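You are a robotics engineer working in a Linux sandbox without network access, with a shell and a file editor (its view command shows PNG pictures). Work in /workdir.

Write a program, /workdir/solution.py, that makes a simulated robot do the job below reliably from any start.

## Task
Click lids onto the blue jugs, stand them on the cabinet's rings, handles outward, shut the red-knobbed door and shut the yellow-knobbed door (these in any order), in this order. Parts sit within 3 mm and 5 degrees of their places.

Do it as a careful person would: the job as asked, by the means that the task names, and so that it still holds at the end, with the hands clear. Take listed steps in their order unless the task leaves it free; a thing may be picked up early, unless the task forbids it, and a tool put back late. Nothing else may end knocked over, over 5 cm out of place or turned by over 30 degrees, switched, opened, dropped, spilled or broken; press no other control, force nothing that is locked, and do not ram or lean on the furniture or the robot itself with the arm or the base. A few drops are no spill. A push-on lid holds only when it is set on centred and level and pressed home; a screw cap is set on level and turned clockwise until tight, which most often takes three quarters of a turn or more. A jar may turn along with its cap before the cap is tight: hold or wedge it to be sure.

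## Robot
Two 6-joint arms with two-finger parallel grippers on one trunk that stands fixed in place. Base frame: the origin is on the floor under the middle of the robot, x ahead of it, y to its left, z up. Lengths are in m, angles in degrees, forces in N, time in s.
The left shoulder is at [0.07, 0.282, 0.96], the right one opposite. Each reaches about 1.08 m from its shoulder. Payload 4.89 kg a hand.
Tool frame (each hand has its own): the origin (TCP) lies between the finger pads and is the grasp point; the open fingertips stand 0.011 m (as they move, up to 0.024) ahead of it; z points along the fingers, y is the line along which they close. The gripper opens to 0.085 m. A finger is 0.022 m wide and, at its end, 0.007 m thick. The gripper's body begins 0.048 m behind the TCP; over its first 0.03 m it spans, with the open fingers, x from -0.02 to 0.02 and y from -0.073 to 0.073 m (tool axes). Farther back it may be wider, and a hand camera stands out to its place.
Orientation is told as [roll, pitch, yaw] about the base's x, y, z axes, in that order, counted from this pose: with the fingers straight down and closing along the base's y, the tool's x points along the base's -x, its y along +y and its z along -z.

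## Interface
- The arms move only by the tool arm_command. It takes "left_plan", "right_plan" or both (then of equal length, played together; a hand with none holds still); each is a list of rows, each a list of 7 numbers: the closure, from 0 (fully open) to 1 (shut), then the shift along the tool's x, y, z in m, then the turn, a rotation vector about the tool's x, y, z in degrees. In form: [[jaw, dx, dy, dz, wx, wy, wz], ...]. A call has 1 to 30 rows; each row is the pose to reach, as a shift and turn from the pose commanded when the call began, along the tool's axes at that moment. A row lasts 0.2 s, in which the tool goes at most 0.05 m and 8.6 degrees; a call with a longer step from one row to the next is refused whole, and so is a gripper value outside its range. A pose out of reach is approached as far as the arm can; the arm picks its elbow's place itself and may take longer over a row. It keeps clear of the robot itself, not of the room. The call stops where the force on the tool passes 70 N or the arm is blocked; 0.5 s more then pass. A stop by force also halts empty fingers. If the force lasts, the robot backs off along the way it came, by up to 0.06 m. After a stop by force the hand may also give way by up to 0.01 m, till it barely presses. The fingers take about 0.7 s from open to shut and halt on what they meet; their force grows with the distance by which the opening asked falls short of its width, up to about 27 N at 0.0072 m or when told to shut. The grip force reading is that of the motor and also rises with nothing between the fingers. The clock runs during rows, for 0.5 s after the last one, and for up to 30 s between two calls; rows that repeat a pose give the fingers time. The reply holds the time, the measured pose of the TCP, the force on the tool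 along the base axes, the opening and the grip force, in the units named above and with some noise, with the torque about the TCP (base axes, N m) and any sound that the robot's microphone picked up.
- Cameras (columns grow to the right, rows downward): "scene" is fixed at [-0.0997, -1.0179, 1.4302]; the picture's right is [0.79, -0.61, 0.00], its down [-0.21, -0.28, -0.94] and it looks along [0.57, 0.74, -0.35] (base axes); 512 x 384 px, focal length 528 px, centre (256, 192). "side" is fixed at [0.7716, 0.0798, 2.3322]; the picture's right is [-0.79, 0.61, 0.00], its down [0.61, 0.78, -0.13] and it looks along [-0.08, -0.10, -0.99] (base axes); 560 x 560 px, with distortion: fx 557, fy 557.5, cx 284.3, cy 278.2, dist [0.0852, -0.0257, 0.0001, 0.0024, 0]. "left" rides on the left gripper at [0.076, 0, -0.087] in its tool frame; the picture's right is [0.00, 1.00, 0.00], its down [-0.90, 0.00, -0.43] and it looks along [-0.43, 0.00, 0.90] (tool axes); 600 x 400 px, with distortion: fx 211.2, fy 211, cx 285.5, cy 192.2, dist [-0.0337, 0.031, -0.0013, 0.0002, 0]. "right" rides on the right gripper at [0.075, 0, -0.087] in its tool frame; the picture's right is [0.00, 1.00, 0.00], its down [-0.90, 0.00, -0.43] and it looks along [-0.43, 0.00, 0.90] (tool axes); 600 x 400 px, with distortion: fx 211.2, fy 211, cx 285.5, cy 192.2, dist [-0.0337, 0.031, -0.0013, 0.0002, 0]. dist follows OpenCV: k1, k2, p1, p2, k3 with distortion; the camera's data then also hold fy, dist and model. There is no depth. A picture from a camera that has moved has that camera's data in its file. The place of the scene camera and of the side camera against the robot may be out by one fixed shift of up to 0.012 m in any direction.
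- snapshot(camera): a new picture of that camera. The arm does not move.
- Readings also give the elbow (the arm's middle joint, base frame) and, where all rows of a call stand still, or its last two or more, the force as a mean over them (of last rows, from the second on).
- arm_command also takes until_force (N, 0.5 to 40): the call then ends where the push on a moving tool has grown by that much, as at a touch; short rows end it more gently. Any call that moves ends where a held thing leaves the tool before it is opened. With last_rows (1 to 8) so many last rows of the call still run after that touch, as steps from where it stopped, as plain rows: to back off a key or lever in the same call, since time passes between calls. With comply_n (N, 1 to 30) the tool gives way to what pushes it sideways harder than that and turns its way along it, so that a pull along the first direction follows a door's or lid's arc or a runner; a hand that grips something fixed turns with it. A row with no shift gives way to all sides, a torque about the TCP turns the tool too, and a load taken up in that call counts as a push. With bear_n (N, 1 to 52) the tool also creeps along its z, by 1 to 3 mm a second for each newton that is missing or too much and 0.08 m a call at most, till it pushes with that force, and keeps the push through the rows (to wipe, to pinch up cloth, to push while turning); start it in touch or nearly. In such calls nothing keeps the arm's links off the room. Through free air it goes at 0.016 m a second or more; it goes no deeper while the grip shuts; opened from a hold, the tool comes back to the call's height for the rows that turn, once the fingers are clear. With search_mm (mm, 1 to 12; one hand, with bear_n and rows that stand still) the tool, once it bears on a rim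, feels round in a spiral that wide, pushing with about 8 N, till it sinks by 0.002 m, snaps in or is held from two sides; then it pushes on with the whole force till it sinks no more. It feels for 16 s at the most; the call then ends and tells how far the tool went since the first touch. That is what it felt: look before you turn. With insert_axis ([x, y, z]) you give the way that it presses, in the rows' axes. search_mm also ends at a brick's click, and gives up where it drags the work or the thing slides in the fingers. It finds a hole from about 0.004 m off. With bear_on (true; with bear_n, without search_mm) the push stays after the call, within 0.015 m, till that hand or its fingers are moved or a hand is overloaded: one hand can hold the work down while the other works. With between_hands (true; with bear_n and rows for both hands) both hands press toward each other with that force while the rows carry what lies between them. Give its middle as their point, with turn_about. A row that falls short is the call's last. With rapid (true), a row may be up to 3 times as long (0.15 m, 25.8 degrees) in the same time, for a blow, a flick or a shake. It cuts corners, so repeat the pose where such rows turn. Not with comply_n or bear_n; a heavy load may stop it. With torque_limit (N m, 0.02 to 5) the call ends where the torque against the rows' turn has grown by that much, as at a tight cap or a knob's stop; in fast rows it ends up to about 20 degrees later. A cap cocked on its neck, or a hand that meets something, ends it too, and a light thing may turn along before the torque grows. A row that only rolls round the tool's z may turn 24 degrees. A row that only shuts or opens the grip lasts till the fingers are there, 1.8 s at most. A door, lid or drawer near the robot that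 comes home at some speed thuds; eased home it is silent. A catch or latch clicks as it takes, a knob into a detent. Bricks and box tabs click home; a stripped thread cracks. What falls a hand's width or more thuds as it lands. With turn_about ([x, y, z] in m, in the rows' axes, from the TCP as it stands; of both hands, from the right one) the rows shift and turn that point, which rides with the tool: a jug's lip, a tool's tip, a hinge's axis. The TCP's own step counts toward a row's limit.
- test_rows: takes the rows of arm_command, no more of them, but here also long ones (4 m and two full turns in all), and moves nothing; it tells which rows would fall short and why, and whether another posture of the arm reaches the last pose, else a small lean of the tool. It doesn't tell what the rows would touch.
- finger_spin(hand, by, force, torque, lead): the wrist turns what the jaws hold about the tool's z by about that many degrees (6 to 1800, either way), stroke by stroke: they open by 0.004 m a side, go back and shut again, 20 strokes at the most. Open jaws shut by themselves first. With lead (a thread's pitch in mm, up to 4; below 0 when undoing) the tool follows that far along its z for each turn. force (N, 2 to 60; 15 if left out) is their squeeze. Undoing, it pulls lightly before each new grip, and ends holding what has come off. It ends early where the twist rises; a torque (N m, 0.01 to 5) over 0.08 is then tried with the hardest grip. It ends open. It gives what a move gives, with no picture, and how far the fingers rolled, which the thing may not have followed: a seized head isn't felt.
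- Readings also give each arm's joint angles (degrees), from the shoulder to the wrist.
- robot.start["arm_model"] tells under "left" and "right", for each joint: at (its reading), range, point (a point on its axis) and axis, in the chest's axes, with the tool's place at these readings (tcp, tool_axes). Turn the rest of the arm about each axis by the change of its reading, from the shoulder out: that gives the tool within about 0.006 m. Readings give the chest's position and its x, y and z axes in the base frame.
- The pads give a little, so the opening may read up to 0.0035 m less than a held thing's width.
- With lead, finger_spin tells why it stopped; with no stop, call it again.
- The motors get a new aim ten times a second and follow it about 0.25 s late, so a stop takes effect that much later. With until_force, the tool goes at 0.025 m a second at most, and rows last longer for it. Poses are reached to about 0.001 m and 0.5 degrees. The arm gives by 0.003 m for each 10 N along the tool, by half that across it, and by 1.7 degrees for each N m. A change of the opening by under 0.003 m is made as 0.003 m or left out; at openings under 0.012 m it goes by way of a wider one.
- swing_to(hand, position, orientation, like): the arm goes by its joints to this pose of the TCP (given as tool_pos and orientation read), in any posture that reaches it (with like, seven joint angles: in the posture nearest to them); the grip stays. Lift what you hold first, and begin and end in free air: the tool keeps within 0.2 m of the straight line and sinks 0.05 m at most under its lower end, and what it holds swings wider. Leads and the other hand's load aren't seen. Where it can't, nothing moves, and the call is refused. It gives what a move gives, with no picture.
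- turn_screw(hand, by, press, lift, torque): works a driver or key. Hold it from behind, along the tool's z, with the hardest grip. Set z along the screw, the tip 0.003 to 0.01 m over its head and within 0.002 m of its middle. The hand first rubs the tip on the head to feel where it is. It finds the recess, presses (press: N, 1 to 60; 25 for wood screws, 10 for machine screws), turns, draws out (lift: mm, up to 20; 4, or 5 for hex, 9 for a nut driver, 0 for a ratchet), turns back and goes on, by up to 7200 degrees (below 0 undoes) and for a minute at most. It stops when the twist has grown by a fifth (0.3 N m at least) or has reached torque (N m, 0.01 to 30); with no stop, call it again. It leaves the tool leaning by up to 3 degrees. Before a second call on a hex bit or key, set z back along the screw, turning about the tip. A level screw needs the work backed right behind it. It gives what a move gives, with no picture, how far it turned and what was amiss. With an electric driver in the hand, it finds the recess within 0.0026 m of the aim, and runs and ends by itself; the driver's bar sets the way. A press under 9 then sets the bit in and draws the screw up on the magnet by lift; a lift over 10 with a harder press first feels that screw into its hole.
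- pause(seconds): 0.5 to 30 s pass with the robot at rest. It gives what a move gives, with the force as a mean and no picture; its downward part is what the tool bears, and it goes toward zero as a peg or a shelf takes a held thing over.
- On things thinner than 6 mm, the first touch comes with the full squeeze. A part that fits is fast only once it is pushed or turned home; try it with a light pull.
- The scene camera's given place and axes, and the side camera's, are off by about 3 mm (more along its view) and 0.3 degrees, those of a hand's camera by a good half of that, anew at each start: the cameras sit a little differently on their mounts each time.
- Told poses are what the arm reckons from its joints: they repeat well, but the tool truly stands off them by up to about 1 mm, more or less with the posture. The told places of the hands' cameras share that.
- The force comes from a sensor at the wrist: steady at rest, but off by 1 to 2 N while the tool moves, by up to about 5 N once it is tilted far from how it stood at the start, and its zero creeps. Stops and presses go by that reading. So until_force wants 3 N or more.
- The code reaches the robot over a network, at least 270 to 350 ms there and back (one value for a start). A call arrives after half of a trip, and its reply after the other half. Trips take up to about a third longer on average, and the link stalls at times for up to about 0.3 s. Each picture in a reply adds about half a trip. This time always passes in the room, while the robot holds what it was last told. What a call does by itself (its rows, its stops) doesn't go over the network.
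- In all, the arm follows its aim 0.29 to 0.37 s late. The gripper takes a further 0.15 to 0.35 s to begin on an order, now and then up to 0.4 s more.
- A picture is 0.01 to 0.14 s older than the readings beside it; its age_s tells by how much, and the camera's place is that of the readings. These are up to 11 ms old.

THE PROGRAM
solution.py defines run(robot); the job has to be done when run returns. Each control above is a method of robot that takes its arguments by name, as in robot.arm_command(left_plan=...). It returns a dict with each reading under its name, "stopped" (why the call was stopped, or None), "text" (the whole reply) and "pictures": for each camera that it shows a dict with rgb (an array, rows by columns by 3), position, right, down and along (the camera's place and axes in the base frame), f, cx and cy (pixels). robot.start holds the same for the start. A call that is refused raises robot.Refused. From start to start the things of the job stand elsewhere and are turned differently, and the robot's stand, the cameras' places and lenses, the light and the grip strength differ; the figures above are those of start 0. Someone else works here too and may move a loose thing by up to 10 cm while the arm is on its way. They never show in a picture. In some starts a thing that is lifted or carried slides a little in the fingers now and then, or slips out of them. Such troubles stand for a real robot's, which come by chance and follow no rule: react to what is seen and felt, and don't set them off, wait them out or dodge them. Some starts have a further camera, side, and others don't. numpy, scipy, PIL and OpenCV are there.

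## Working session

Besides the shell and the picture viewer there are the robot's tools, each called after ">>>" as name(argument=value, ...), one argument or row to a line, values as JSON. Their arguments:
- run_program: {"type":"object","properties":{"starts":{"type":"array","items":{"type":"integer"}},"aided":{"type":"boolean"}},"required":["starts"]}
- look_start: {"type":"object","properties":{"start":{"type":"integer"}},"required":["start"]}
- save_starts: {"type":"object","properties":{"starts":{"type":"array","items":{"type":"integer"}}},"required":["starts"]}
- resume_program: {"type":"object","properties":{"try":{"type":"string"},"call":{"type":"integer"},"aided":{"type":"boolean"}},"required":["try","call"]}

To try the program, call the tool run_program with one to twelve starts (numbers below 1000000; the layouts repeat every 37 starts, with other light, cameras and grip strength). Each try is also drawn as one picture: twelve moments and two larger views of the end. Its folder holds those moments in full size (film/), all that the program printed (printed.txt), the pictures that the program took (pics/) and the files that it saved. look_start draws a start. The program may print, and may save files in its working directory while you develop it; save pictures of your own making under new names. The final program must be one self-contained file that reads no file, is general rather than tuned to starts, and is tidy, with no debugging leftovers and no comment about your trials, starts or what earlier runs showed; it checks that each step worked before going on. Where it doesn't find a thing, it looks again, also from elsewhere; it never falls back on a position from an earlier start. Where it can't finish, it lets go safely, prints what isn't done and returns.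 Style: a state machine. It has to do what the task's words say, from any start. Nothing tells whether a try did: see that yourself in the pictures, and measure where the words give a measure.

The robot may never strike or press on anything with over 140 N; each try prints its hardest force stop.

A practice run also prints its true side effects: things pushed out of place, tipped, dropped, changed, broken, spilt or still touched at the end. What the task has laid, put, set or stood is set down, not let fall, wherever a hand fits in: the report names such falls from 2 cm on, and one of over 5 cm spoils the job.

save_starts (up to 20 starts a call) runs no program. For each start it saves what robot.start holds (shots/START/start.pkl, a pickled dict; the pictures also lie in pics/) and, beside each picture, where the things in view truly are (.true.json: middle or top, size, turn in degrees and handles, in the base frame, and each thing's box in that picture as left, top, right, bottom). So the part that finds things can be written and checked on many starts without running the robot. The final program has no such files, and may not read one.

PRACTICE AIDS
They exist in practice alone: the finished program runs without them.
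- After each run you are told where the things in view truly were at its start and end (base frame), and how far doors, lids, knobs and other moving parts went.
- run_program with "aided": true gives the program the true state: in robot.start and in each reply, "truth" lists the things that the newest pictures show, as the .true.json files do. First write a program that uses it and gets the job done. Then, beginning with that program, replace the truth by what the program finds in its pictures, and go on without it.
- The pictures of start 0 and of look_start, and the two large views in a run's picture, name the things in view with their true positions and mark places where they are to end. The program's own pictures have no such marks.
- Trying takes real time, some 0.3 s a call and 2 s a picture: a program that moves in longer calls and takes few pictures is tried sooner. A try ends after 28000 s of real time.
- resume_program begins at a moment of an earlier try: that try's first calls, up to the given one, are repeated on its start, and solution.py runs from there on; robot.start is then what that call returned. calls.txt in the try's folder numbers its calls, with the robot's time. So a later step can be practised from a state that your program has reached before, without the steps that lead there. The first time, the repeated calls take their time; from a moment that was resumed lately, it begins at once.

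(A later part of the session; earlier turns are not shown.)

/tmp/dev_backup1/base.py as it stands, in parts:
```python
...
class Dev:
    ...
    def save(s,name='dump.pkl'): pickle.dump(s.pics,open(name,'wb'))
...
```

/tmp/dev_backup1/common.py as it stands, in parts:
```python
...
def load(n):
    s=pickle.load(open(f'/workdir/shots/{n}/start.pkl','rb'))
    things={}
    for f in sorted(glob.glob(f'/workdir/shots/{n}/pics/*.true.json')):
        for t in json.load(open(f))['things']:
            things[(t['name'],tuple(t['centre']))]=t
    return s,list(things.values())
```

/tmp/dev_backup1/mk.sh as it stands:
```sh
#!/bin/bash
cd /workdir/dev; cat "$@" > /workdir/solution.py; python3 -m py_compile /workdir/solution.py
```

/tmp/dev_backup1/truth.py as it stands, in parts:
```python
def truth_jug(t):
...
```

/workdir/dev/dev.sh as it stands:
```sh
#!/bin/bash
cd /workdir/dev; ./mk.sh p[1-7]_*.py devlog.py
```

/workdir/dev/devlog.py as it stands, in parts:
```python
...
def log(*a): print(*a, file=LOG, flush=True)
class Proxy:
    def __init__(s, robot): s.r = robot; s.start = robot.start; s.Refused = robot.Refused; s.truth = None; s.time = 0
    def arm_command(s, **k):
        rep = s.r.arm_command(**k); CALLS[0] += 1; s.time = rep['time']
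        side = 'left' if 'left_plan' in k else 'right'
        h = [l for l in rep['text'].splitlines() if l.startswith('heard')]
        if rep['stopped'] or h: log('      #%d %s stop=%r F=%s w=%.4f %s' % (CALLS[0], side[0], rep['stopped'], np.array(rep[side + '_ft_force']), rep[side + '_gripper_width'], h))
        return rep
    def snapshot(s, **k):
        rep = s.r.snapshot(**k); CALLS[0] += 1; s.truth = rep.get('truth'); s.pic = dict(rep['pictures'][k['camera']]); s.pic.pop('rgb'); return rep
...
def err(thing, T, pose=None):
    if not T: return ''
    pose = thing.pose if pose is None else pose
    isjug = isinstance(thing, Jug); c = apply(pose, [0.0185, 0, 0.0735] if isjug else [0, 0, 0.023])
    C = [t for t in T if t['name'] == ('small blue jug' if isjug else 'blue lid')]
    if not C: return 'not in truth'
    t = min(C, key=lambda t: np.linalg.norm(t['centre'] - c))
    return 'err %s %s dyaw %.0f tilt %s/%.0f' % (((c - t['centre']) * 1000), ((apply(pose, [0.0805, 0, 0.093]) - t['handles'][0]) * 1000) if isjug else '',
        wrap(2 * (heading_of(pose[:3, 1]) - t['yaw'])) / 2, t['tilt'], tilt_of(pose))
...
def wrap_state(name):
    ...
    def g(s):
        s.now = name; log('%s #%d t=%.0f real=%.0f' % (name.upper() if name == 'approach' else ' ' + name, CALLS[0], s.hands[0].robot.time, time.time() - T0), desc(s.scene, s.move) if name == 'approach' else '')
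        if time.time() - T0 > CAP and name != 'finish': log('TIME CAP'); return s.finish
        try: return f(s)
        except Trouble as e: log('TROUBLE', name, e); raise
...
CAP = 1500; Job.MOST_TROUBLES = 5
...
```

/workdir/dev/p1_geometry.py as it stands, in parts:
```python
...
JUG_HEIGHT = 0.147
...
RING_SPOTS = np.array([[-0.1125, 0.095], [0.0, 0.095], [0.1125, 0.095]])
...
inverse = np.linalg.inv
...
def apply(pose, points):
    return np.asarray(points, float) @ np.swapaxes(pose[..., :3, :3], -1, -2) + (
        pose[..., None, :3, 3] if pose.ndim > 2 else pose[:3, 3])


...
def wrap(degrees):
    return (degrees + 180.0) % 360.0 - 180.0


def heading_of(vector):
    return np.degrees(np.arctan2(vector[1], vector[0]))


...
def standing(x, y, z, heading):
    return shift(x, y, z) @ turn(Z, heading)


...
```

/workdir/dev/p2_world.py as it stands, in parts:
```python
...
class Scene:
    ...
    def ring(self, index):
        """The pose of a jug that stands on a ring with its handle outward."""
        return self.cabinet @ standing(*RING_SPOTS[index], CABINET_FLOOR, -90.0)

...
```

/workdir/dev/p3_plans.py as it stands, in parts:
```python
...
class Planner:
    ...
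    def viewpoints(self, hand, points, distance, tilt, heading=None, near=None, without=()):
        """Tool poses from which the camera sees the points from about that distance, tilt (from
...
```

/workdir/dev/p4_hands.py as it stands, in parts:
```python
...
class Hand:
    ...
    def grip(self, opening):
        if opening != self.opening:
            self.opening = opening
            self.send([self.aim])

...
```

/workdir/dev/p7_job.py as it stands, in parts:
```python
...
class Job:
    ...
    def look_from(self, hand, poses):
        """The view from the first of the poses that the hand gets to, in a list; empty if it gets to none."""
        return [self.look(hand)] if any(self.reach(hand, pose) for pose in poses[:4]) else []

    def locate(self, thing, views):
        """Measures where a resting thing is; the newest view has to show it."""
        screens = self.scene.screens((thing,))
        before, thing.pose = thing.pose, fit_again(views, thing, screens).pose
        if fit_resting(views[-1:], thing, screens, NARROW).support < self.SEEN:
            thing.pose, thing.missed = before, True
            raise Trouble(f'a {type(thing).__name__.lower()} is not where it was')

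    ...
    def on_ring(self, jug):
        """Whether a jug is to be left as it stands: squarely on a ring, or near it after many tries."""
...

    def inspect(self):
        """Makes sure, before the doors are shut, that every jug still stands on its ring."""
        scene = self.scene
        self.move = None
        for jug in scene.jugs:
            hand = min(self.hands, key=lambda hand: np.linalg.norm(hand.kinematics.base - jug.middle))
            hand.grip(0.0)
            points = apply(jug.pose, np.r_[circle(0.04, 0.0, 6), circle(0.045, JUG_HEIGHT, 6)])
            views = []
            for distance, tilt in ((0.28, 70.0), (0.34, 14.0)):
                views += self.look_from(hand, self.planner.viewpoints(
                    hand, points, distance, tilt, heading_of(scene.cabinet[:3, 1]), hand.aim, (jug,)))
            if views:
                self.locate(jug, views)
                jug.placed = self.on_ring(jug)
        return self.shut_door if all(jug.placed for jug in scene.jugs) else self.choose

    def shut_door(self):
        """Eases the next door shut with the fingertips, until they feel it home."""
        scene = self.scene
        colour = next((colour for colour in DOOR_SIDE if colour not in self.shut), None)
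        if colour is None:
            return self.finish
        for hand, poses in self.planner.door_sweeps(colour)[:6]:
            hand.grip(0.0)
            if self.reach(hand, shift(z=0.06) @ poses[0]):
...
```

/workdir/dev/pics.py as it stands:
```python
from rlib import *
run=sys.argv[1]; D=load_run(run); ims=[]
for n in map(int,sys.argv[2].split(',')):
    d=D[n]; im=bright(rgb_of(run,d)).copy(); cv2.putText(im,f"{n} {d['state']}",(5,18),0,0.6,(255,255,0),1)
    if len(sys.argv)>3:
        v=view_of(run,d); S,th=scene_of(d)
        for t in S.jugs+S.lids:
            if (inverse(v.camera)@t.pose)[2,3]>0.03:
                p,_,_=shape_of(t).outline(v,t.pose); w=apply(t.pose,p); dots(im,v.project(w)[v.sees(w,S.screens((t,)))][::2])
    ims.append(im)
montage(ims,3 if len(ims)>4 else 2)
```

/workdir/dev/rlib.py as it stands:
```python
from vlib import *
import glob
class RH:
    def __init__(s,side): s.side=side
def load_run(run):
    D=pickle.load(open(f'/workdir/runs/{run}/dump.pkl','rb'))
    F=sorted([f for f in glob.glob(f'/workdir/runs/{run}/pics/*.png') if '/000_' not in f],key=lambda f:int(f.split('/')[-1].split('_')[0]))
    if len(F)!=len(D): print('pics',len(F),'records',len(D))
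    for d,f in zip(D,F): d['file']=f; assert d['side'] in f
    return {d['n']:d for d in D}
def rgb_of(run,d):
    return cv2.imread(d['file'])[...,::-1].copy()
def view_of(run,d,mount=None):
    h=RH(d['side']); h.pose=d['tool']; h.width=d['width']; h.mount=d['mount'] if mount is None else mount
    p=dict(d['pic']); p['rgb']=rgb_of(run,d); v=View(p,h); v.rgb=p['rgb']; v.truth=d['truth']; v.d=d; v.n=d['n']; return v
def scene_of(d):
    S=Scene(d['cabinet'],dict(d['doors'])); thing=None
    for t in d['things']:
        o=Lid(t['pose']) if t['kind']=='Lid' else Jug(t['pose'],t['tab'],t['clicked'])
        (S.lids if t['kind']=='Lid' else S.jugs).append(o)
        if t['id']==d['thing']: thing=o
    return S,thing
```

View /workdir/runs/012_start2/film.png

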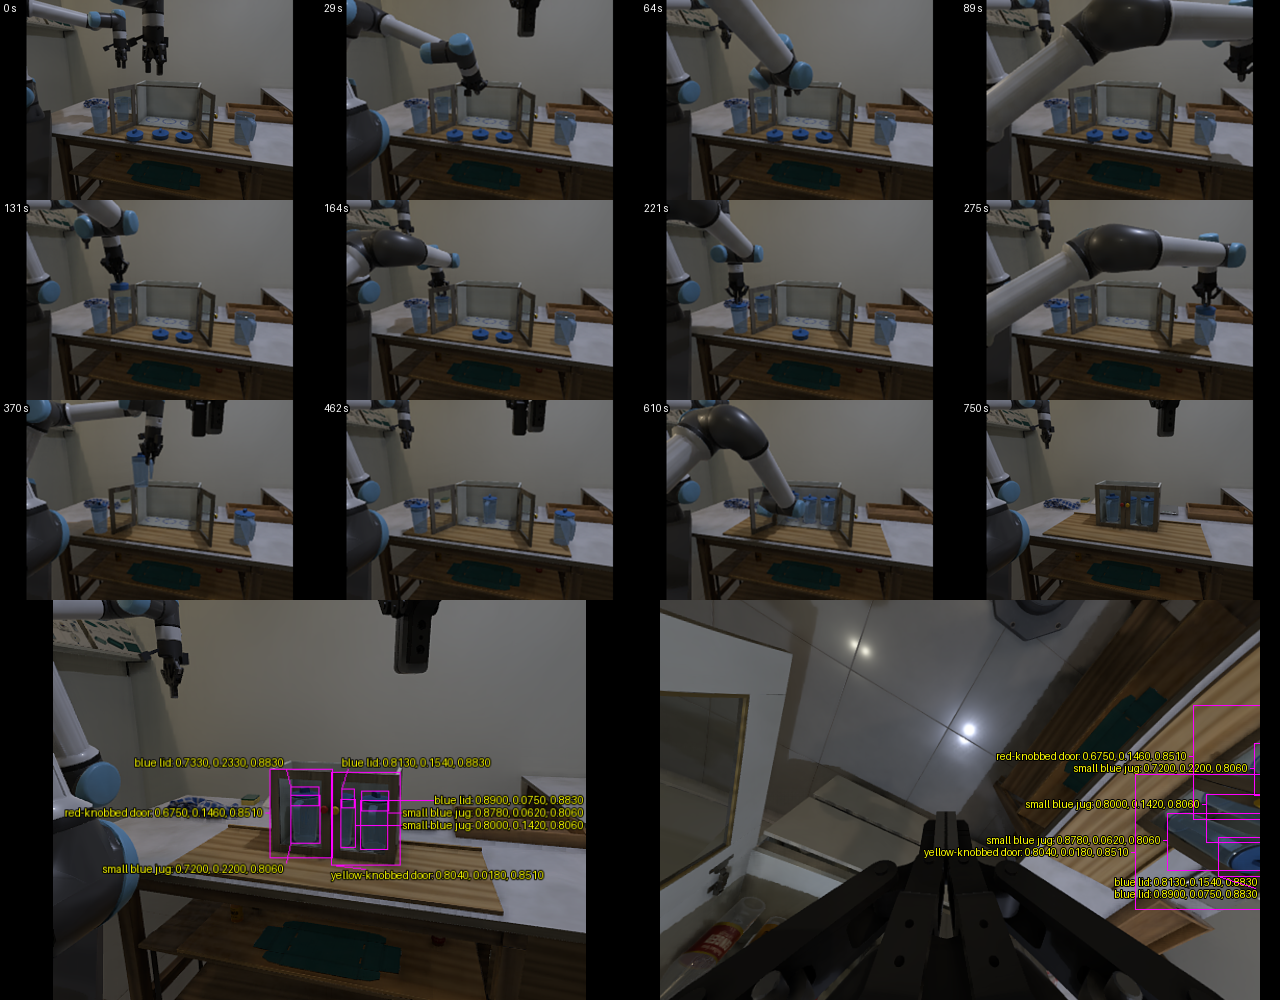

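```bash
cd /workdir; python3 -c "
from PIL import Image
im=Image.open('start0/pics/000_side.png'); print(im.size); im.resize((im.width*2,im.height*2),Image.LANCZOS).save('dev/t.png')"; python3 -c "
import json; d=json.load(open('/workdir/shots/0/pics/000_side.true.json')); print({k:v for k,v in d.items() if k!='things'}); [print(t) for t in d['things'] if 'cabinet' in t['name'] or 'ring' in t['name'] or 'knob' in t['name']]"
```

```text
(560, 560)
{'time_s': 0.0}
{'name': 'red-knobbed door', 'centre': [0.526, 0.186, 0.851], 'handles': [[0.449, 0.176, 0.872]], 'moves': 'turns', 'axis': [0.0, 0.0, -1.0], 'pivot': [0.614, 0.216, 0.722], 'now': 112.0, 'shut_open': [0.0, 120.0], 'box': [360, 289, 413, 356]}
{'name': 'yellow-knobbed door', 'centre': [0.843, -0.131, 0.851], 'handles': [[0.833, -0.208, 0.872]], 'moves': 'turns', 'axis': [0.0, 0.0, 1.0], 'pivot': [0.874, -0.043, 0.722], 'now': 112.0, 'shut_open': [0.0, 120.0], 'box': [199, 263, 232, 337]}
{'name': 'jug cabinet', 'centre': [0.8, 0.143, 0.849], 'size': [0.365, 0.157, 0.255], 'yaw': -45.0, 'tilt': 0, 'foot_top_z': [0.722, 0.977], 'box': [213, 335, 374, 422]}
```

View /workdir/dev/t.png

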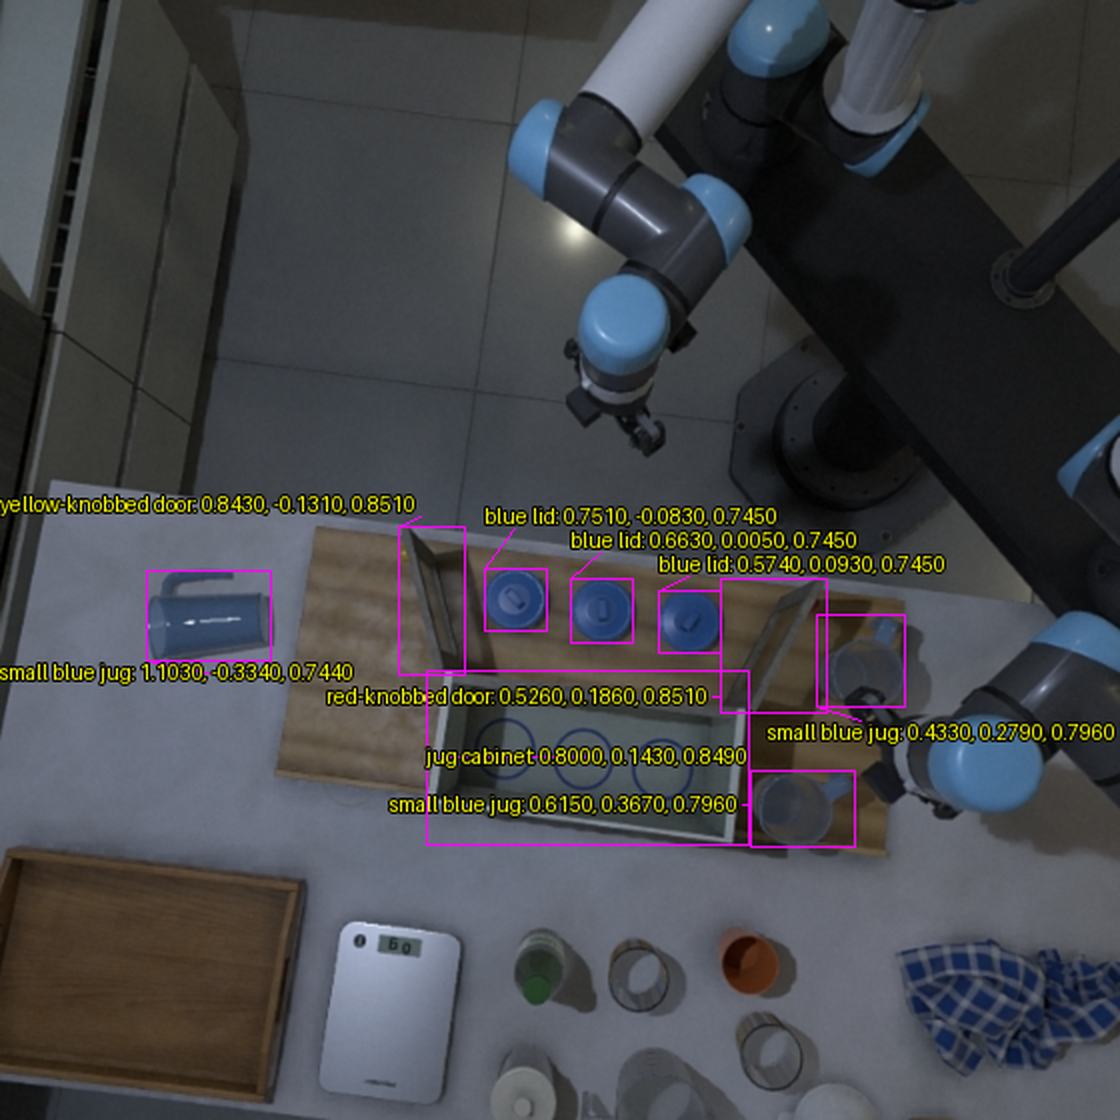

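```bash
cd /workdir; ls runs/012_start2/film | head -30; ls runs/012_start2/pics | head -5; sed -i 's/rep\[.stopped.\], np.array/short(rep["stopped"]), np.array/' dev/devlog.py; sed -i "s/^class Proxy:/def short(t): return 'touch' if t and 'as much as was asked' in t else t\nclass Proxy:/" dev/devlog.py; grep -v "stop=\"stopped in row" runs/012_start13/log.txt | grep -E "APPROACH|TROUBLE|feel left (1|2)[0-9]|lowered|off ring|door|END|heard" | cut -c1-150;  grep -E "TROUBLE|feel left (1|2)[0-9]" runs/012_start2/log.txt
```

```text
00_0s.png
01_29s.png
02_64s.png
03_89s.png
04_131s.png
05_164s.png
06_221s.png
07_275s.png
08_370s.png
09_462s.png
10_610s.png
11_750s.png
000_left.json
000_left.png
000_right.json
000_right.png
000_scene.json
    door red 108.7548393249626 [112.0]
    door yellow None [112.0]
    door red 111.50554860109443 [112.0]
    door yellow 109.92638704544508 [112.0]
  stock from 14 views; doors {'red': 111.50554860109443, 'yellow': 109.92638704544508} cabinet [815.1  15.3 721.6] -44.9 [([0.685, 0.145, 0.722], 112.
APPROACH #39 t=88 real=69 right Lid tab 15>15 (-0.13,-0.12)>(-0.36,0.06)  c7.9
      #68 r stop=None F=[ 0.8 -1.  22.2] w=0.0118 ['heard: snap']
APPROACH #72 t=163 real=125 right Lid tab 28>28 (-0.00,-0.12)>(0.38,-0.03)  c6.9
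    feel left 23.6
      #107 r stop=None F=[ 1.   2.  18.8] w=0.0118 ['heard: snap']
APPROACH #111 t=239 real=187 left Jug flat 30>105 (-0.47,-0.09)>(-0.49,-0.12)  c3.4
    lowered to 0.6
APPROACH #130 t=284 real=215 right Lid tab 0>0 (0.12,-0.12)>(-0.49,-0.12)  c1.4
      #159 r stop=None F=[-0.9 -1.9 21.2] w=0.0118 ['heard: snap']
APPROACH #163 t=357 real=346 left Jug handle 25>25 (-0.36,0.05)>(-0.11,-0.09)  c4.2
    lowered to 0.6
APPROACH #188 t=449 real=404 right Jug shelve 65>65 (-0.11,-0.09)>(0.00,0.10)  c2.0
    lowered to 1.4
    lowered to -0.0
    off ring [-2.7 -1.   0.4] -0.0deg True
APPROACH #221 t=520 real=456 right Jug tab 28>28 (0.38,-0.03)>(0.00,-0.08)  c5.2
    lowered to 1.4
APPROACH #244 t=574 real=499 right Jug shelve 65>65 (-0.00,-0.08)>(-0.11,0.10)  c2.4
    lowered to -1.4
    lowered to 0.3
    off ring [-2.2 -0.1  0.2] -0.0deg True
APPROACH #276 t=639 real=548 left Jug tab 0>0 (-0.49,-0.12)>(-0.11,-0.09)  c4.6
    lowered to 1.6
APPROACH #299 t=693 real=584 right Jug shelve 65>65 (-0.11,-0.09)>(0.11,0.09)  c2.6
    lowered to 1.5
    lowered to 0.2
    off ring [-2.6 -0.5  0.3] 0.0deg True
    off ring [ 1.3 -0.2  0.4] -0.0deg True
    off ring [2.8 0.7 0.2] 0.0deg True
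    off ring [-1.1 -0.4  0.3] -0.6deg True
 shut_door #349 t=802 real=663 
      #355 r stop=None F=[-0.2 -0.5 -0.3] w=0.0000 ['heard: click']
    door red 0.0 [-0.0]
    door yellow None [112.0]
 shut_door #360 t=845 real=701 
      #363 r stop=None F=[ 0.8  0.2 -0.1] w=0.0000 ['heard: click']
    feel left 10.7
    door red 0.0 [0.0]
    door yellow 0.0 [-0.0]
 shut_door #368 t=876 real=728 
END {'move': 10, 'seat': 1} real=735
    feel left 10.3
```

```bash
cd /workdir/dev; sed -n '/ inspect/,/shut_door/p' ../runs/012_start13/log.txt | cut -c1-170; python3 - <<'E'
from rlib import *
D=load_run('012_start13'); N=[n for n,d in D.items() if d['state'] in('inspect','shut_door')]; print(N)
os.system('python3 pics.py 012_start13 '+','.join(map(str,N))+' o')
E
```

```text
 inspect #330 t=762 real=633 
    locate #339 Jug n2 sup 0.73/0.70 cnt 127 moved [-2.2 -3.4  0. ] 0.0deg err [-1.1 -2.3 -1. ] [-0.8 -2.2 -0.5] dyaw 0 tilt 0/0
    off ring [ 1.3 -0.2  0.4] -0.0deg True
    locate #344 Jug n2 sup 0.72/0.82 cnt 153 moved [-3.  -4.1  0. ] 0.1deg err [-1.2 -1.6 -1.2] [-0.9 -1.6 -0.7] dyaw 0 tilt 0/0
    off ring [2.8 0.7 0.2] 0.0deg True
    locate #349 Jug n2 sup 0.73/0.71 cnt 129 moved [-1.  -1.1  0. ] 0.6deg err [ 0.1 -0.7 -1.1] [ 0.9 -1.2 -0.6] dyaw 1 tilt 0/0
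    off ring [-1.1 -0.4  0.3] -0.6deg True
 shut_door #349 t=802 real=663 
[337, 339, 341, 344, 347, 349, 360, 368]
```

View /workdir/dev/t.png

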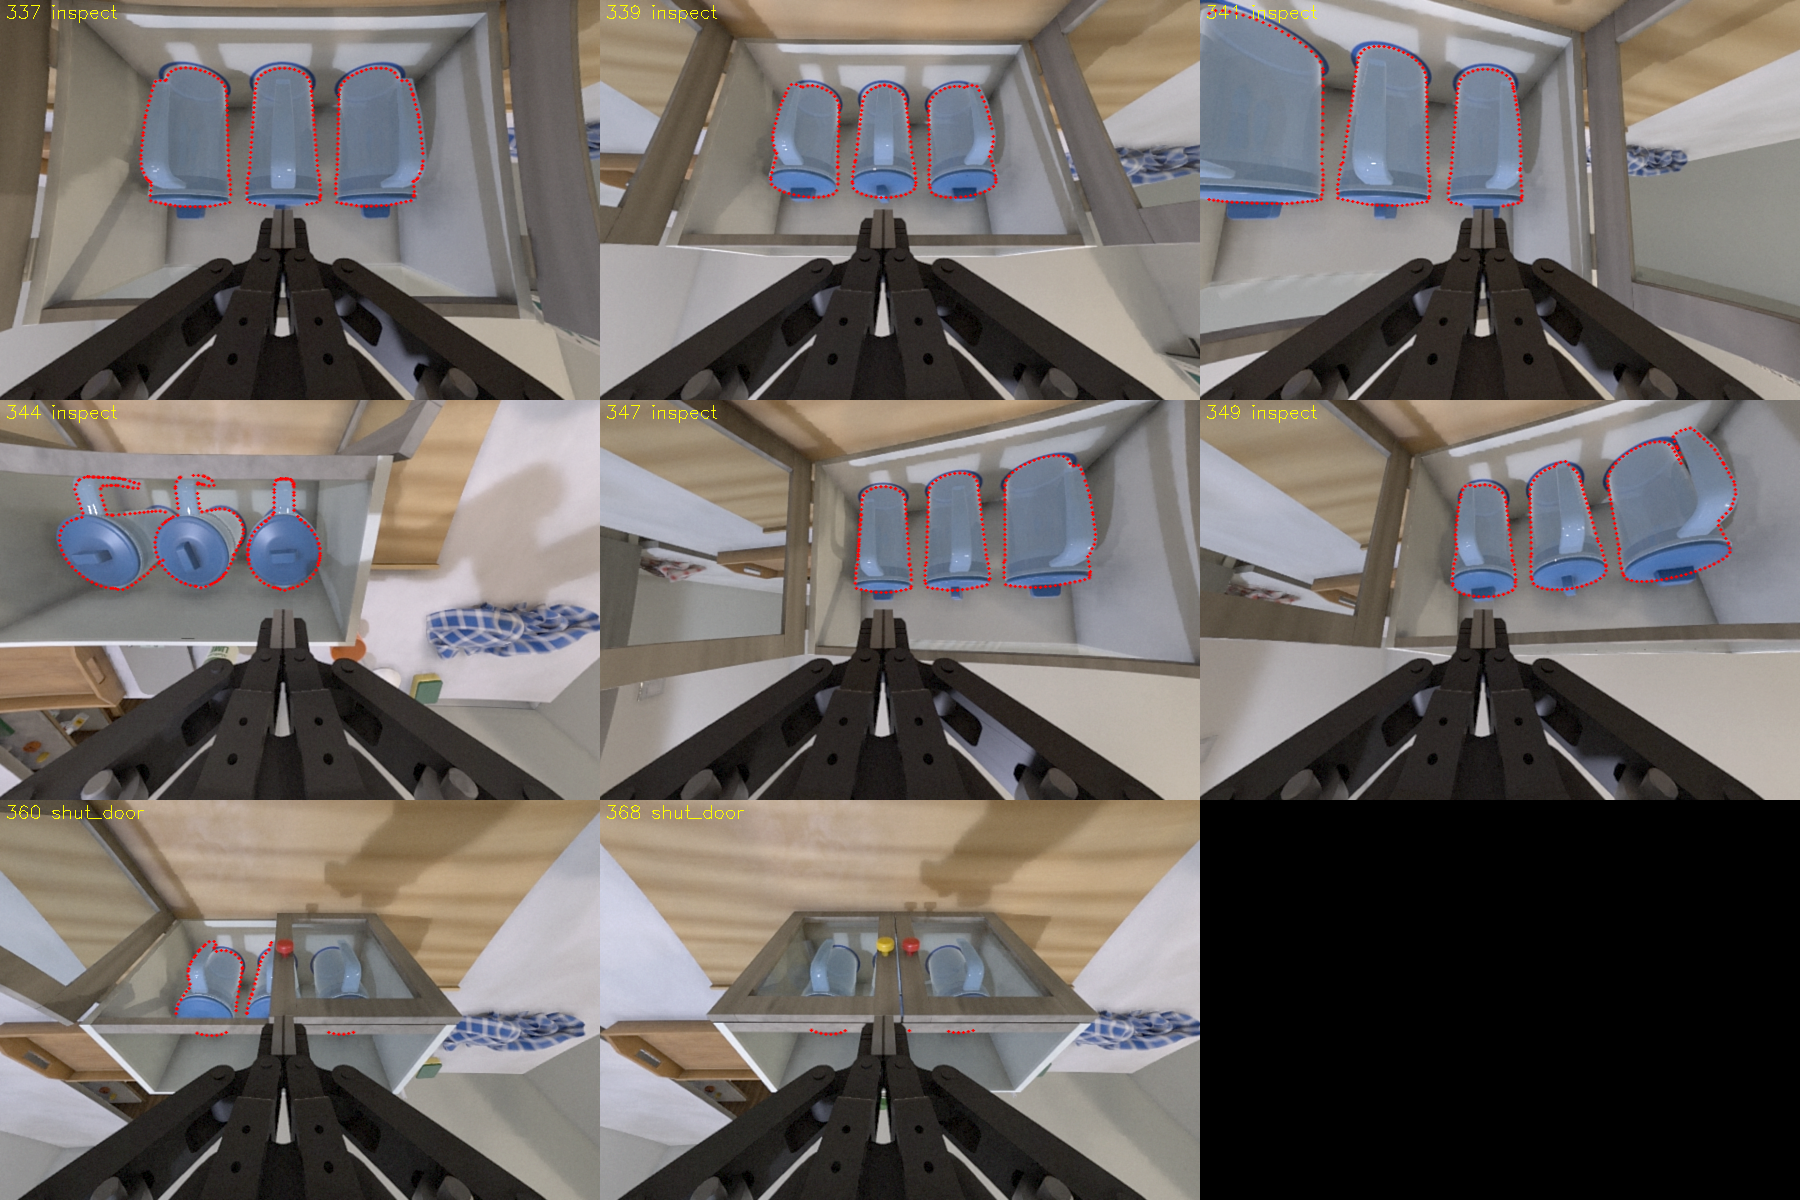

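```bash
cd /workdir/dev; python3 - <<'E'
s=open('p7_job.py').read()
a=s.index("    def inspect"); b=s.index("    def shut_door")
s=s[:a]+'''    def inspect(self):
        """Makes sure from above, before the doors are shut, that every jug stands on its ring."""
        scene, views = self.scene, []
        self.move = None
        tops = np.concatenate([apply(jug.pose, [(r, 0.0, JUG_HEIGHT) for r in (-0.04, 0.08)]) for jug in scene.jugs])
        for hand in self.hands:
            hand.grip(0.0)
            views += self.look_from(hand, self.planner.viewpoints(hand, tops, 0.28, 0.0, without=scene.jugs))
        for jug in scene.jugs if views else ():
            self.locate(jug, views)
            jug.placed = self.on_ring(jug)
        return self.shut_door if all(jug.placed for jug in scene.jugs) else self.choose

'''+s[b:]
open('p7_job.py','w').write(s)
E
cat > summ.py <<'E'
from rlib import *
import re
np.set_printoptions(precision=1, suppress=True, linewidth=200)
for run in sorted(sum([glob.glob('/workdir/runs/'+a+'*') for a in sys.argv[1:]],[])):
    if not os.path.exists(run+'/log.txt'): print(run,'no log'); continue
    L=open(run+'/log.txt').read().splitlines(); name=run.split('/')[-1]
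    pecks=sum(bool(re.match(r'\s+feel left 2\d',l)) for l in L); sup=[float(m.group(1)) for l in L if (m:=re.search(r'(?:held #\d+ \w+ sup |/)(0\.\d\d) cnt',l))]
    slips=[l.split()[1] for l in L if l.strip().startswith('held') and (m:=re.search(r'moved \[(.*?)\] ([\d.]+)deg',l)) and (np.linalg.norm(np.fromstring(m.group(1),sep=' '))>3.5)]
    print(name,L[-1],'pecks',pecks,'minsup',sorted(sup)[:2],'slips',len(slips),open(run+'/printed.txt').read()[-300:].replace('\n',' | '))
    for k,l in enumerate(L):
        if 'CRASH' in l or 'TIME CAP' in l or ('stop=' in l and 'touch' not in l and 'stop=None' not in l) or 'thud' in l: print('   ',l.strip()[:200])
    D=pickle.load(open(run+'/dump.pkl','rb')); I=[d for d in D if d['state']=='inspect' and d['truth']]
    if I:
        T=[t for d in D for t in d['truth'] or []]; P={t['name'][0]:np.array(t['pivot']) for t in T if 'knobbed' in t['name']}
        cab=[t for t in T if t['name']=='jug cabinet']; C=standing(*(P['r']+P['y'])/2,round(heading_of(P['y']-P['r'])))
        if cab: C[:2,3]=(C[:2,3]+np.array(cab[0]['centre'][:2])-0.0785*C[:2,1])/2
        out=[]
        for t in I[-1]['truth']:
            if t['name']=='small blue jug':
                l=apply(inverse(C),truth_jug(t)[:3,3])[:2]; e=min(l-RING_SPOTS,key=np.linalg.norm)*1000; out.append('%s %.0fdeg'%(e,wrap(t['yaw']-heading_of(C[:3,0]))))
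        print('    final',' '.join(out))
E
python3 summ.py 012; ./dev.sh
```

```text
012_start13 END {'move': 10, 'seat': 1} real=735 pecks 1 minsup [0.55, 0.56] slips 1 
    #62 r stop="stopped in row 20 (right hand): the force on the tool changed by as much as was asked; the commanded pose now lies on the row's line, as far along as the tool got" F=[1.2 0.6 0.7] w=0.0118
    #97 r stop="stopped in row 9 (right hand): the force on the tool changed by as much as was asked; the commanded pose now lies on the row's line, as far along as the tool got" F=[2.3 1.7 1.4] w=0.0118 
    #101 r stop="stopped in row 21 (right hand): the force on the tool changed by as much as was asked; the commanded pose now lies on the row's line, as far along as the tool got" F=[2.8 1.2 1. ] w=0.011
    #119 l stop="stopped in row 13 (left hand): the force on the tool changed by as much as was asked; the commanded pose now lies on the row's line, as far along as the tool got" F=[-0.1 -1.   2.1] w=0.0
    #127 l stop="stopped in row 12 (left hand): the force on the tool changed by as much as was asked; the commanded pose now lies on the row's line, as far along as the tool got" F=[-0.4 -1.2  2.3] w=0.0
    #154 r stop="stopped in row 21 (right hand): the force on the tool changed by as much as was asked; the commanded pose now lies on the row's line, as far along as the tool got" F=[0.  0.4 0.9] w=0.011
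    #185 l stop="stopped in row 13 (left hand): the force on the tool changed by as much as was asked; the commanded pose now lies on the row's line, as far along as the tool got" F=[ 0.  -0.1  0.6] w=0.0
    #214 r stop="stopped in row 12 (right hand): the force on the tool changed by as much as was asked; the commanded pose now lies on the row's line, as far along as the tool got" F=[3.6 1.3 0.4] w=0.023
    #218 r stop="stopped in row 13 (right hand): the force on the tool changed by as much as was asked; the commanded pose now lies on the row's line, as far along as the tool got" F=[3.5 1.2 1.3] w=0.023
    #241 r stop="stopped in row 12 (right hand): the force on the tool changed by as much as was asked; the commanded pose now lies on the row's line, as far along as the tool got" F=[ 0.1 -0.4 -0.3] w=0.
    #267 r stop="stopped in row 15 (right hand): the force on the tool changed by as much as was asked; the commanded pose now lies on the row's line, as far along as the tool got" F=[3.5 1.5 0. ] w=0.023
    #273 r stop="stopped in row 14 (right hand): the force on the tool changed by as much as was asked; the commanded pose now lies on the row's line, as far along as the tool got" F=[4.2 1.5 1.3] w=0.023
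    #296 l stop="stopped in row 12 (left hand): the force on the tool changed by as much as was asked; the commanded pose now lies on the row's line, as far along as the tool got" F=[-0.1 -0.1  0.7] w=0.0
    #323 r stop="stopped in row 13 (right hand): the force on the tool changed by as much as was asked; the commanded pose now lies on the row's line, as far along as the tool got" F=[3.9 1.9 1. ] w=0.023
    #327 r stop="stopped in row 14 (right hand): the force on the tool changed by as much as was asked; the commanded pose now lies on the row's line, as far along as the tool got" F=[4.5 2.3 1.7] w=0.023
    #356 r stop="stopped in row 6 (right hand): the force on the tool changed by as much as was asked; the commanded pose now lies on the row's line, as far along as the tool got" F=[ 0.1 -0.4 -0.2] w=0.0
    #364 r stop="stopped in row 5 (right hand): the force on the tool changed by as much as was asked; the commanded pose now lies on the row's line, as far along as the tool got" F=[-1.6 -0.4  0.3] w=0.0
    final [-0.5  0.4] 0deg [-0.3  1.1] -1deg [ 1.  -1.7] 0deg
012_start2 END {'move': 7, 'seat': 1} real=612 pecks 0 minsup [0.51, 0.55] slips 2 
    #62 r stop="stopped in row 21 (right hand): the force on the tool changed by as much as was asked; the commanded pose now lies on the row's line, as far along as the tool got" F=[0.  0.  2.4] w=0.0120
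    #94 r stop="stopped in row 21 (right hand): the force on the tool changed by as much as was asked; the commanded pose now lies on the row's line, as far along as the tool got" F=[-0.1  0.6  0.8] w=0.0
    #128 r stop="stopped in row 21 (right hand): the force on the tool changed by as much as was asked; the commanded pose now lies on the row's line, as far along as the tool got" F=[0.1 1.  2.2] w=0.012
    #157 l stop="stopped in row 13 (left hand): the force on the tool changed by as much as was asked; the commanded pose now lies on the row's line, as far along as the tool got" F=[ 0.4 -0.5 -0.3] w=0.0
    #187 r stop="stopped in row 13 (right hand): the force on the tool changed by as much as was asked; the commanded pose now lies on the row's line, as far along as the tool got" F=[-0.9 -0.3  6.1] w=0.
    #216 l stop="stopped in row 13 (left hand): the force on the tool changed by as much as was asked; the commanded pose now lies on the row's line, as far along as the tool got" F=[ 0.4 -1.5 -0.8] w=0.0
    #220 l stop="stopped in row 14 (left hand): the force on the tool changed by as much as was asked; the commanded pose now lies on the row's line, as far along as the tool got" F=[ 0.4 -1.5 -0.5] w=0.0
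    #249 r stop="stopped in row 13 (right hand): the force on the tool changed by as much as was asked; the commanded pose now lies on the row's line, as far along as the tool got" F=[-0.9 -0.2  5.8] w=0.
    #254 r stop="stopped in row 13 (right hand): the force on the tool changed by as much as was asked; the commanded pose now lies on the row's line, as far along as the tool got" F=[-0.7 -0.7  6.1] w=0.
    #283 r stop="stopped in row 6 (right hand): the force on the tool changed by as much as was asked; the commanded pose now lies on the row's line, as far along as the tool got" F=[-0.5 -0.7 -1.1] w=0.0
    #292 r stop="stopped in row 6 (right hand): the force on the tool changed by as much as was asked; the commanded pose now lies on the row's line, as far along as the tool got" F=[ 0.1 -0.5 -0.3] w=0.0
    final [0.5 2.2] -1deg [-0.6  0.8] 0deg [1.  0.8] 0deg
```

>>> run_program(
  starts=[0,3,16,17,32,35],
  aided=true,
)

```text
start 0: the program ran to its end; ended at 983 s after 413 calls; force stops 0; side effects: none; picture: runs/013_start0/film.png
truly, at the start (base frame, m): small blue jug middle [0.615, 0.367, 0.796], turned -101.0 degrees; small blue jug middle [0.433, 0.279, 0.796], turned -65.0 degrees; small blue jug middle [1.103, -0.334, 0.744], turned 49.0 degrees; blue lid middle [0.574, 0.093, 0.745], turned -75.0 degrees; blue lid middle [0.663, 0.005, 0.745], turned -35.0 degrees; blue lid middle [0.751, -0.083, 0.745], turned 5.0 degrees; red-knobbed door middle [0.526, 0.186, 0.851], turned to 112.0 degrees (shut 0.0, open 120.0); yellow-knobbed door middle [0.843, -0.131, 0.851], turned to 112.0 degrees (shut 0.0, open 120.0); jug cabinet middle [0.8, 0.143, 0.849], turned -45.0 degrees
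truly, at the end (base frame, m): small blue jug middle [0.797, 0.139, 0.806], turned -45.0 degrees; small blue jug middle [0.72, 0.221, 0.806], turned -46.0 degrees; small blue jug middle [0.879, 0.063, 0.806], turned -46.0 degrees; blue lid middle [0.732, 0.233, 0.883], turned -51.0 degrees; blue lid middle [0.809, 0.151, 0.883], turned -14.0 degrees; blue lid middle [0.892, 0.076, 0.883], turned -52.0 degrees; red-knobbed door middle [0.676, 0.146, 0.851], turned to 0.0 degrees (shut 0.0, open 120.0); yellow-knobbed door middle [0.805, 0.018, 0.851], turned to -0.0 degrees (shut 0.0, open 120.0)
truly, parts that move: red-knobbed door turns from 0 (shut) to 120 (open) degrees: 112 at the start, 0 to 112 on the way, 0 at the end; yellow-knobbed door turns from 0 (shut) to 120 (open) degrees: 112 at the start, 0 to 112 on the way, -0 at the end; left glass door turns from 0 (shut) to 95 (open) degrees: 0 at the start, 0 to 0 on the way, 0 at the end; teal gift box left front ear turns from 90 (shut) to 0 (open) degrees: 0 at the start, 0 to 0 on the way, 0 at the end; teal gift box left outer wall turns from 90 (shut) to 0 (open) degrees: 0 at the start, 0 to 0 on the way, 0 at the end; teal gift box left wall top turns from 90 (shut) to 0 (open) degrees: 0 at the start, 0 to 0 on the way, 0 at the end; teal gift box left inner wall turns from 90 (shut) to 0 (open) degrees: 0 at the start, 0 to 0 on the way, 0 at the end; teal gift box front wall turns from 90 (shut) to 0 (open) degrees: 0 at the start, 0 to 0 on the way, 0 at the end
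shelve: the left arm fell short of a pose
recover: the left arm fell short of a pose

start 3: the program ran to its end; ended at 1076 s after 482 calls; force stops 0; side effects: none; picture: runs/013_start3/film.png
truly, at the start (base frame, m): small blue jug middle [0.683, 0.379, 0.796], turned -104.0 degrees; small blue jug middle [0.48, 0.23, 0.796], turned 160.0 degrees; small blue jug middle [1.071, -0.245, 0.796], turned -146.0 degrees; blue lid middle [0.645, 0.093, 0.745], turned -75.0 degrees; blue lid middle [0.733, 0.005, 0.745], turned -35.0 degrees; blue lid middle [0.793, -0.12, 0.745], turned -119.0 degrees; red-knobbed door middle [0.597, 0.186, 0.851], turned to 112.0 degrees (shut 0.0, open 120.0); yellow-knobbed door middle [0.914, -0.131, 0.851], turned to 112.0 degrees (shut 0.0, open 120.0); jug cabinet middle [0.871, 0.142, 0.849], turned -45.0 degrees
truly, at the end (base frame, m): small blue jug middle [0.79, 0.22, 0.806], turned -46.0 degrees; small blue jug middle [0.823, -0.065, 0.796], turned -45.0 degrees; small blue jug middle [0.868, 0.14, 0.806], turned -46.0 degrees; blue lid middle [0.836, -0.052, 0.873], turned 46.0 degrees; blue lid middle [0.881, 0.152, 0.883], turned -22.0 degrees; blue lid middle [0.803, 0.233, 0.883], turned -52.0 degrees; red-knobbed door middle [0.597, 0.186, 0.851], turned to 112.0 degrees (shut 0.0, open 120.0); yellow-knobbed door middle [0.914, -0.131, 0.851], turned to 112.0 degrees (shut 0.0, open 120.0)
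truly, parts that move: red-knobbed door turns from 0 (shut) to 120 (open) degrees: 112 at the start, 112 to 112 on the way, 112 at the end; yellow-knobbed door turns from 0 (shut) to 120 (open) degrees: 112 at the start, 112 to 112 on the way, 112 at the end; teal gift box left front ear turns from 90 (shut) to 0 (open) degrees: 0 at the start, 0 to 0 on the way, 0 at the end; teal gift box left outer wall turns from 90 (shut) to 0 (open) degrees: 0 at the start, 0 to 0 on the way, 0 at the end; teal gift box left wall top turns from 90 (shut) to 0 (open) degrees: 0 at the start, 0 to 0 on the way, 0 at the end; teal gift box left inner wall turns from 90 (shut) to 0 (open) degrees: 0 at the start, 0 to 0 on the way, 0 at the end; teal gift box front wall turns from 90 (shut) to 0 (open) degrees: 0 at the start, 0 to 0 on the way, 0 at the end; teal gift box right front ear turns from 90 (shut) to 0 (open) degrees: 0 at the start, 0 to 0 on the way, 0 at the end
carry: the left arm was stopped: stopped in row 14 (left hand): the held thing left the tool; the commanded pose is now the measured one
carry: the load has swung too far in the fingers
take: a lid is not where it was
carry: the right arm was stopped: stopped in row 9 (right hand): the held thing left the tool; the commanded pose is now the measured one
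shelve: a jug nearby has left its place
Not done: 1 of 3 jugs not on a ring.
Not done: the red-knobbed door is not shut.
Not done: the yellow-knobbed door is not shut.

start 16: the program ran to its end; ended at 940 s after 396 calls; force stops 0; side effects: none; picture: runs/013_start16/film.png
truly, at the start (base frame, m): small blue jug middle [0.836, 0.354, 0.796], turned -13.0 degrees; small blue jug middle [0.742, 0.479, 0.744], turned -171.0 degrees; small blue jug middle [0.799, -0.378, 0.796], turned -107.0 degrees; blue lid middle [0.909, 0.197, 0.745], turned 118.0 degrees; blue lid middle [0.672, -0.065, 0.745], turned -80.0 degrees; blue lid middle [0.672, -0.19, 0.745], turned -40.0 degrees; red-knobbed door middle [0.703, 0.159, 0.851], turned to 112.0 degrees (shut 0.0, open 120.0); yellow-knobbed door middle [0.703, -0.289, 0.851], turned to 112.0 degrees (shut 0.0, open 120.0)
truly, at the end (base frame, m): small blue jug middle [0.866, 0.046, 0.806], turned -92.0 degrees; small blue jug middle [0.862, -0.065, 0.806], turned -90.0 degrees; small blue jug middle [0.866, -0.177, 0.806], turned -91.0 degrees; blue lid middle [0.883, 0.046, 0.883], turned 78.0 degrees; blue lid middle [0.884, -0.178, 0.883], turned -74.0 degrees; blue lid middle [0.88, -0.065, 0.883], turned -20.0 degrees; red-knobbed door middle [0.781, 0.025, 0.851], turned to 0.0 degrees (shut 0.0, open 120.0); yellow-knobbed door middle [0.781, -0.156, 0.851], turned to -0.0 degrees (shut 0.0, open 120.0)
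truly, parts that move: red-knobbed door turns from 0 (shut) to 120 (open) degrees: 112 at the start, 0 to 112 on the way, 0 at the end; yellow-knobbed door turns from 0 (shut) to 120 (open) degrees: 112 at the start, 0 to 112 on the way, -0 at the end; left glass door turns from 0 (shut) to 95 (open) degrees: 0 at the start, 0 to 0 on the way, 0 at the end; kitchen scale tare button slides from 0 (shut) to 2 (open) mm: -0 at the start, -0 to -0 on the way, -0 at the end
survey: a jug nearby has left its place

start 17: the program ran to its end; ended at 62 s after 24 calls; force stops 0; side effects: none; picture: runs/013_start17/film.png
truly, at the start (base frame, m): small blue jug middle [0.558, 0.32, 0.796], turned 151.0 degrees; small blue jug middle [0.412, 0.192, 0.796], turned 86.0 degrees; small blue jug middle [0.965, -0.375, 0.796], turned -169.0 degrees; blue lid middle [0.645, 0.216, 0.745], turned 48.0 degrees; blue lid middle [0.698, -0.101, 0.745], turned -35.0 degrees; blue lid middle [0.767, -0.211, 0.745], turned 68.0 degrees; red-knobbed door middle [0.562, 0.079, 0.851], turned to 112.0 degrees (shut 0.0, open 120.0); yellow-knobbed door middle [0.879, -0.237, 0.851], turned to 112.0 degrees (shut 0.0, open 120.0); jug cabinet middle [0.835, 0.036, 0.849], turned -45.0 degrees; plastic cup middle [0.834, 0.382, 0.76], turned -55.0 degrees
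truly, at the end (base frame, m): small blue jug middle [0.558, 0.32, 0.796], turned 151.0 degrees; small blue jug middle [0.412, 0.192, 0.796], turned 86.0 degrees; small blue jug middle [0.965, -0.375, 0.796], turned -169.0 degrees; blue lid middle [0.645, 0.216, 0.745], turned 48.0 degrees; blue lid middle [0.698, -0.101, 0.745], turned -35.0 degrees; blue lid middle [0.767, -0.211, 0.745], turned 68.0 degrees; red-knobbed door middle [0.562, 0.079, 0.851], turned to 112.0 degrees (shut 0.0, open 120.0); yellow-knobbed door middle [0.879, -0.237, 0.851], turned to 112.0 degrees (shut 0.0, open 120.0)
truly, parts that move: red-knobbed door turns from 0 (shut) to 120 (open) degrees: 112 at the start, 112 to 112 on the way, 112 at the end; yellow-knobbed door turns from 0 (shut) to 120 (open) degrees: 112 at the start, 112 to 112 on the way, 112 at the end
survey: the left arm has no way out
recover: there is no way for the left arm
recover: there is no way for the left arm
recover: there is no way for the left arm
recover: there is no way for the left arm
the hands are not clear: there is no way for the left arm
Not done: 3 of 3 jugs without a lid.
Not done: 3 of 3 jugs not on a ring.
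Not done: the red-knobbed door is not shut.
Not done: the yellow-knobbed door is not shut.

start 32: the program ran to its end; ended at 1422 s after 623 calls; force stops 0; side effects: none; picture: runs/013_start32/film.png
truly, at the start (base frame, m): small blue jug middle [0.852, 0.494, 0.775], turned 179.0 degrees; small blue jug middle [0.7, 0.489, 0.744], turned -176.0 degrees; small blue jug middle [0.79, -0.459, 0.796], turned -82.0 degrees; blue lid middle [0.719, 0.054, 0.745], turned -176.0 degrees; blue lid middle [0.672, -0.065, 0.745], turned -80.0 degrees; blue lid middle [0.672, -0.19, 0.745], turned -40.0 degrees; red-knobbed door middle [0.703, 0.159, 0.851], turned to 112.0 degrees (shut 0.0, open 120.0); yellow-knobbed door middle [0.703, -0.289, 0.851], turned to 112.0 degrees (shut 0.0, open 120.0)
truly, at the end (base frame, m): small blue jug middle [0.861, -0.065, 0.806], turned -90.0 degrees; small blue jug middle [0.863, 0.045, 0.806], turned -89.0 degrees; small blue jug middle [0.867, -0.177, 0.806], turned -91.0 degrees; blue lid middle [0.879, -0.065, 0.883], turned -163.0 degrees; blue lid middle [0.885, -0.177, 0.883], turned -98.0 degrees; blue lid middle [0.88, 0.045, 0.883], turned 2.0 degrees; red-knobbed door middle [0.703, 0.159, 0.851], turned to 112.0 degrees (shut 0.0, open 120.0); yellow-knobbed door middle [0.703, -0.289, 0.851], turned to 112.0 degrees (shut 0.0, open 120.0)
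truly, parts that move: red-knobbed door turns from 0 (shut) to 120 (open) degrees: 112 at the start, 112 to 112 on the way, 112 at the end; yellow-knobbed door turns from 0 (shut) to 120 (open) degrees: 112 at the start, 112 to 112 on the way, 112 at the end; left glass door turns from 0 (shut) to 95 (open) degrees: 0 at the start, 0 to 0 on the way, 0 at the end; teal gift box front wall turns from 90 (shut) to 0 (open) degrees: 0 at the start, 0 to 0 on the way, 0 at the end; teal gift box right front ear turns from 90 (shut) to 0 (open) degrees: 0 at the start, 0 to 0 on the way, 0 at the end; teal gift box left front ear turns from 90 (shut) to 0 (open) degrees: 0 at the start, 0 to 0 on the way, 0 at the end; teal gift box right outer wall turns from 90 (shut) to 0 (open) degrees: 0 at the start, 0 to 0 on the way, 0 at the end; teal gift box right wall top turns from 90 (shut) to 0 (open) degrees: 0 at the start, 0 to 0 on the way, 0 at the end
take: the fingers met something on their way in
seat_lid: the lid does not go onto the jug
shelve: a jug nearby has left its place
shelve: a jug nearby has left its place
choose: no move is left that would help
Not done: 2 of 3 jugs not on a ring.
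Not done: the red-knobbed door is not shut.
Not done: the yellow-knobbed door is not shut.

start 35: the program ran to its end; ended at 889 s after 288 calls; force stops 0; side effects: none; picture: runs/013_start35/film.png
truly, at the start (base frame, m): small blue jug middle [0.517, 0.283, 0.796], turned -148.0 degrees; small blue jug middle [0.313, 0.101, 0.796], turned 62.0 degrees; small blue jug middle [0.966, -0.39, 0.796], turned 68.0 degrees; blue lid middle [0.541, -0.093, 0.745], turned -110.0 degrees; blue lid middle [0.554, 0.124, 0.745], turned -52.0 degrees; blue lid middle [0.617, -0.213, 0.745], turned -81.0 degrees; red-knobbed door middle [0.491, 0.009, 0.851], turned to 112.0 degrees (shut 0.0, open 120.0); yellow-knobbed door middle [0.808, -0.308, 0.851], turned to 112.0 degrees (shut 0.0, open 120.0)
truly, at the end (base frame, m): small blue jug middle [0.517, 0.283, 0.796], turned -148.0 degrees; small blue jug middle [0.313, 0.101, 0.796], turned 62.0 degrees; small blue jug middle [0.897, -0.454, 0.796], turned 45.0 degrees; blue lid middle [0.541, -0.093, 0.745], turned -110.0 degrees; blue lid middle [0.554, 0.124, 0.745], turned -52.0 degrees; blue lid middle [0.884, -0.441, 0.873], turned -92.0 degrees; red-knobbed door middle [0.491, 0.009, 0.851], turned to 112.0 degrees (shut 0.0, open 120.0); yellow-knobbed door middle [0.808, -0.308, 0.851], turned to 112.0 degrees (shut 0.0, open 120.0)
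truly, parts that move: red-knobbed door turns from 0 (shut) to 120 (open) degrees: 112 at the start, 112 to 112 on the way, 112 at the end; yellow-knobbed door turns from 0 (shut) to 120 (open) degrees: 112 at the start, 112 to 112 on the way, 112 at the end; left glass door turns from 0 (shut) to 95 (open) degrees: 0 at the start, 0 to 0 on the way, 0 at the end; teal gift box front wall turns from 90 (shut) to 0 (open) degrees: 0 at the start, 0 to 0 on the way, 0 at the end; teal gift box right front ear turns from 90 (shut) to 0 (open) degrees: 0 at the start, 0 to 0 on the way, 0 at the end; teal gift box left front ear turns from 90 (shut) to 0 (open) degrees: 0 at the start, 0 to 0 on the way, 0 at the end; teal gift box right outer wall turns from 90 (shut) to 0 (open) degrees: 0 at the start, 0 to 0 on the way, 0 at the end; teal gift box left outer wall turns from 90 (shut) to 0 (open) degrees: 0 at the start, 0 to 0 on the way, 0 at the end
approach: a jug nearby has left its place
Not done: 2 of 3 jugs without a lid.
Not done: 3 of 3 jugs not on a ring.
Not done: the red-knobbed door is not shut.
Not done: the yellow-knobbed door is not shut.
```

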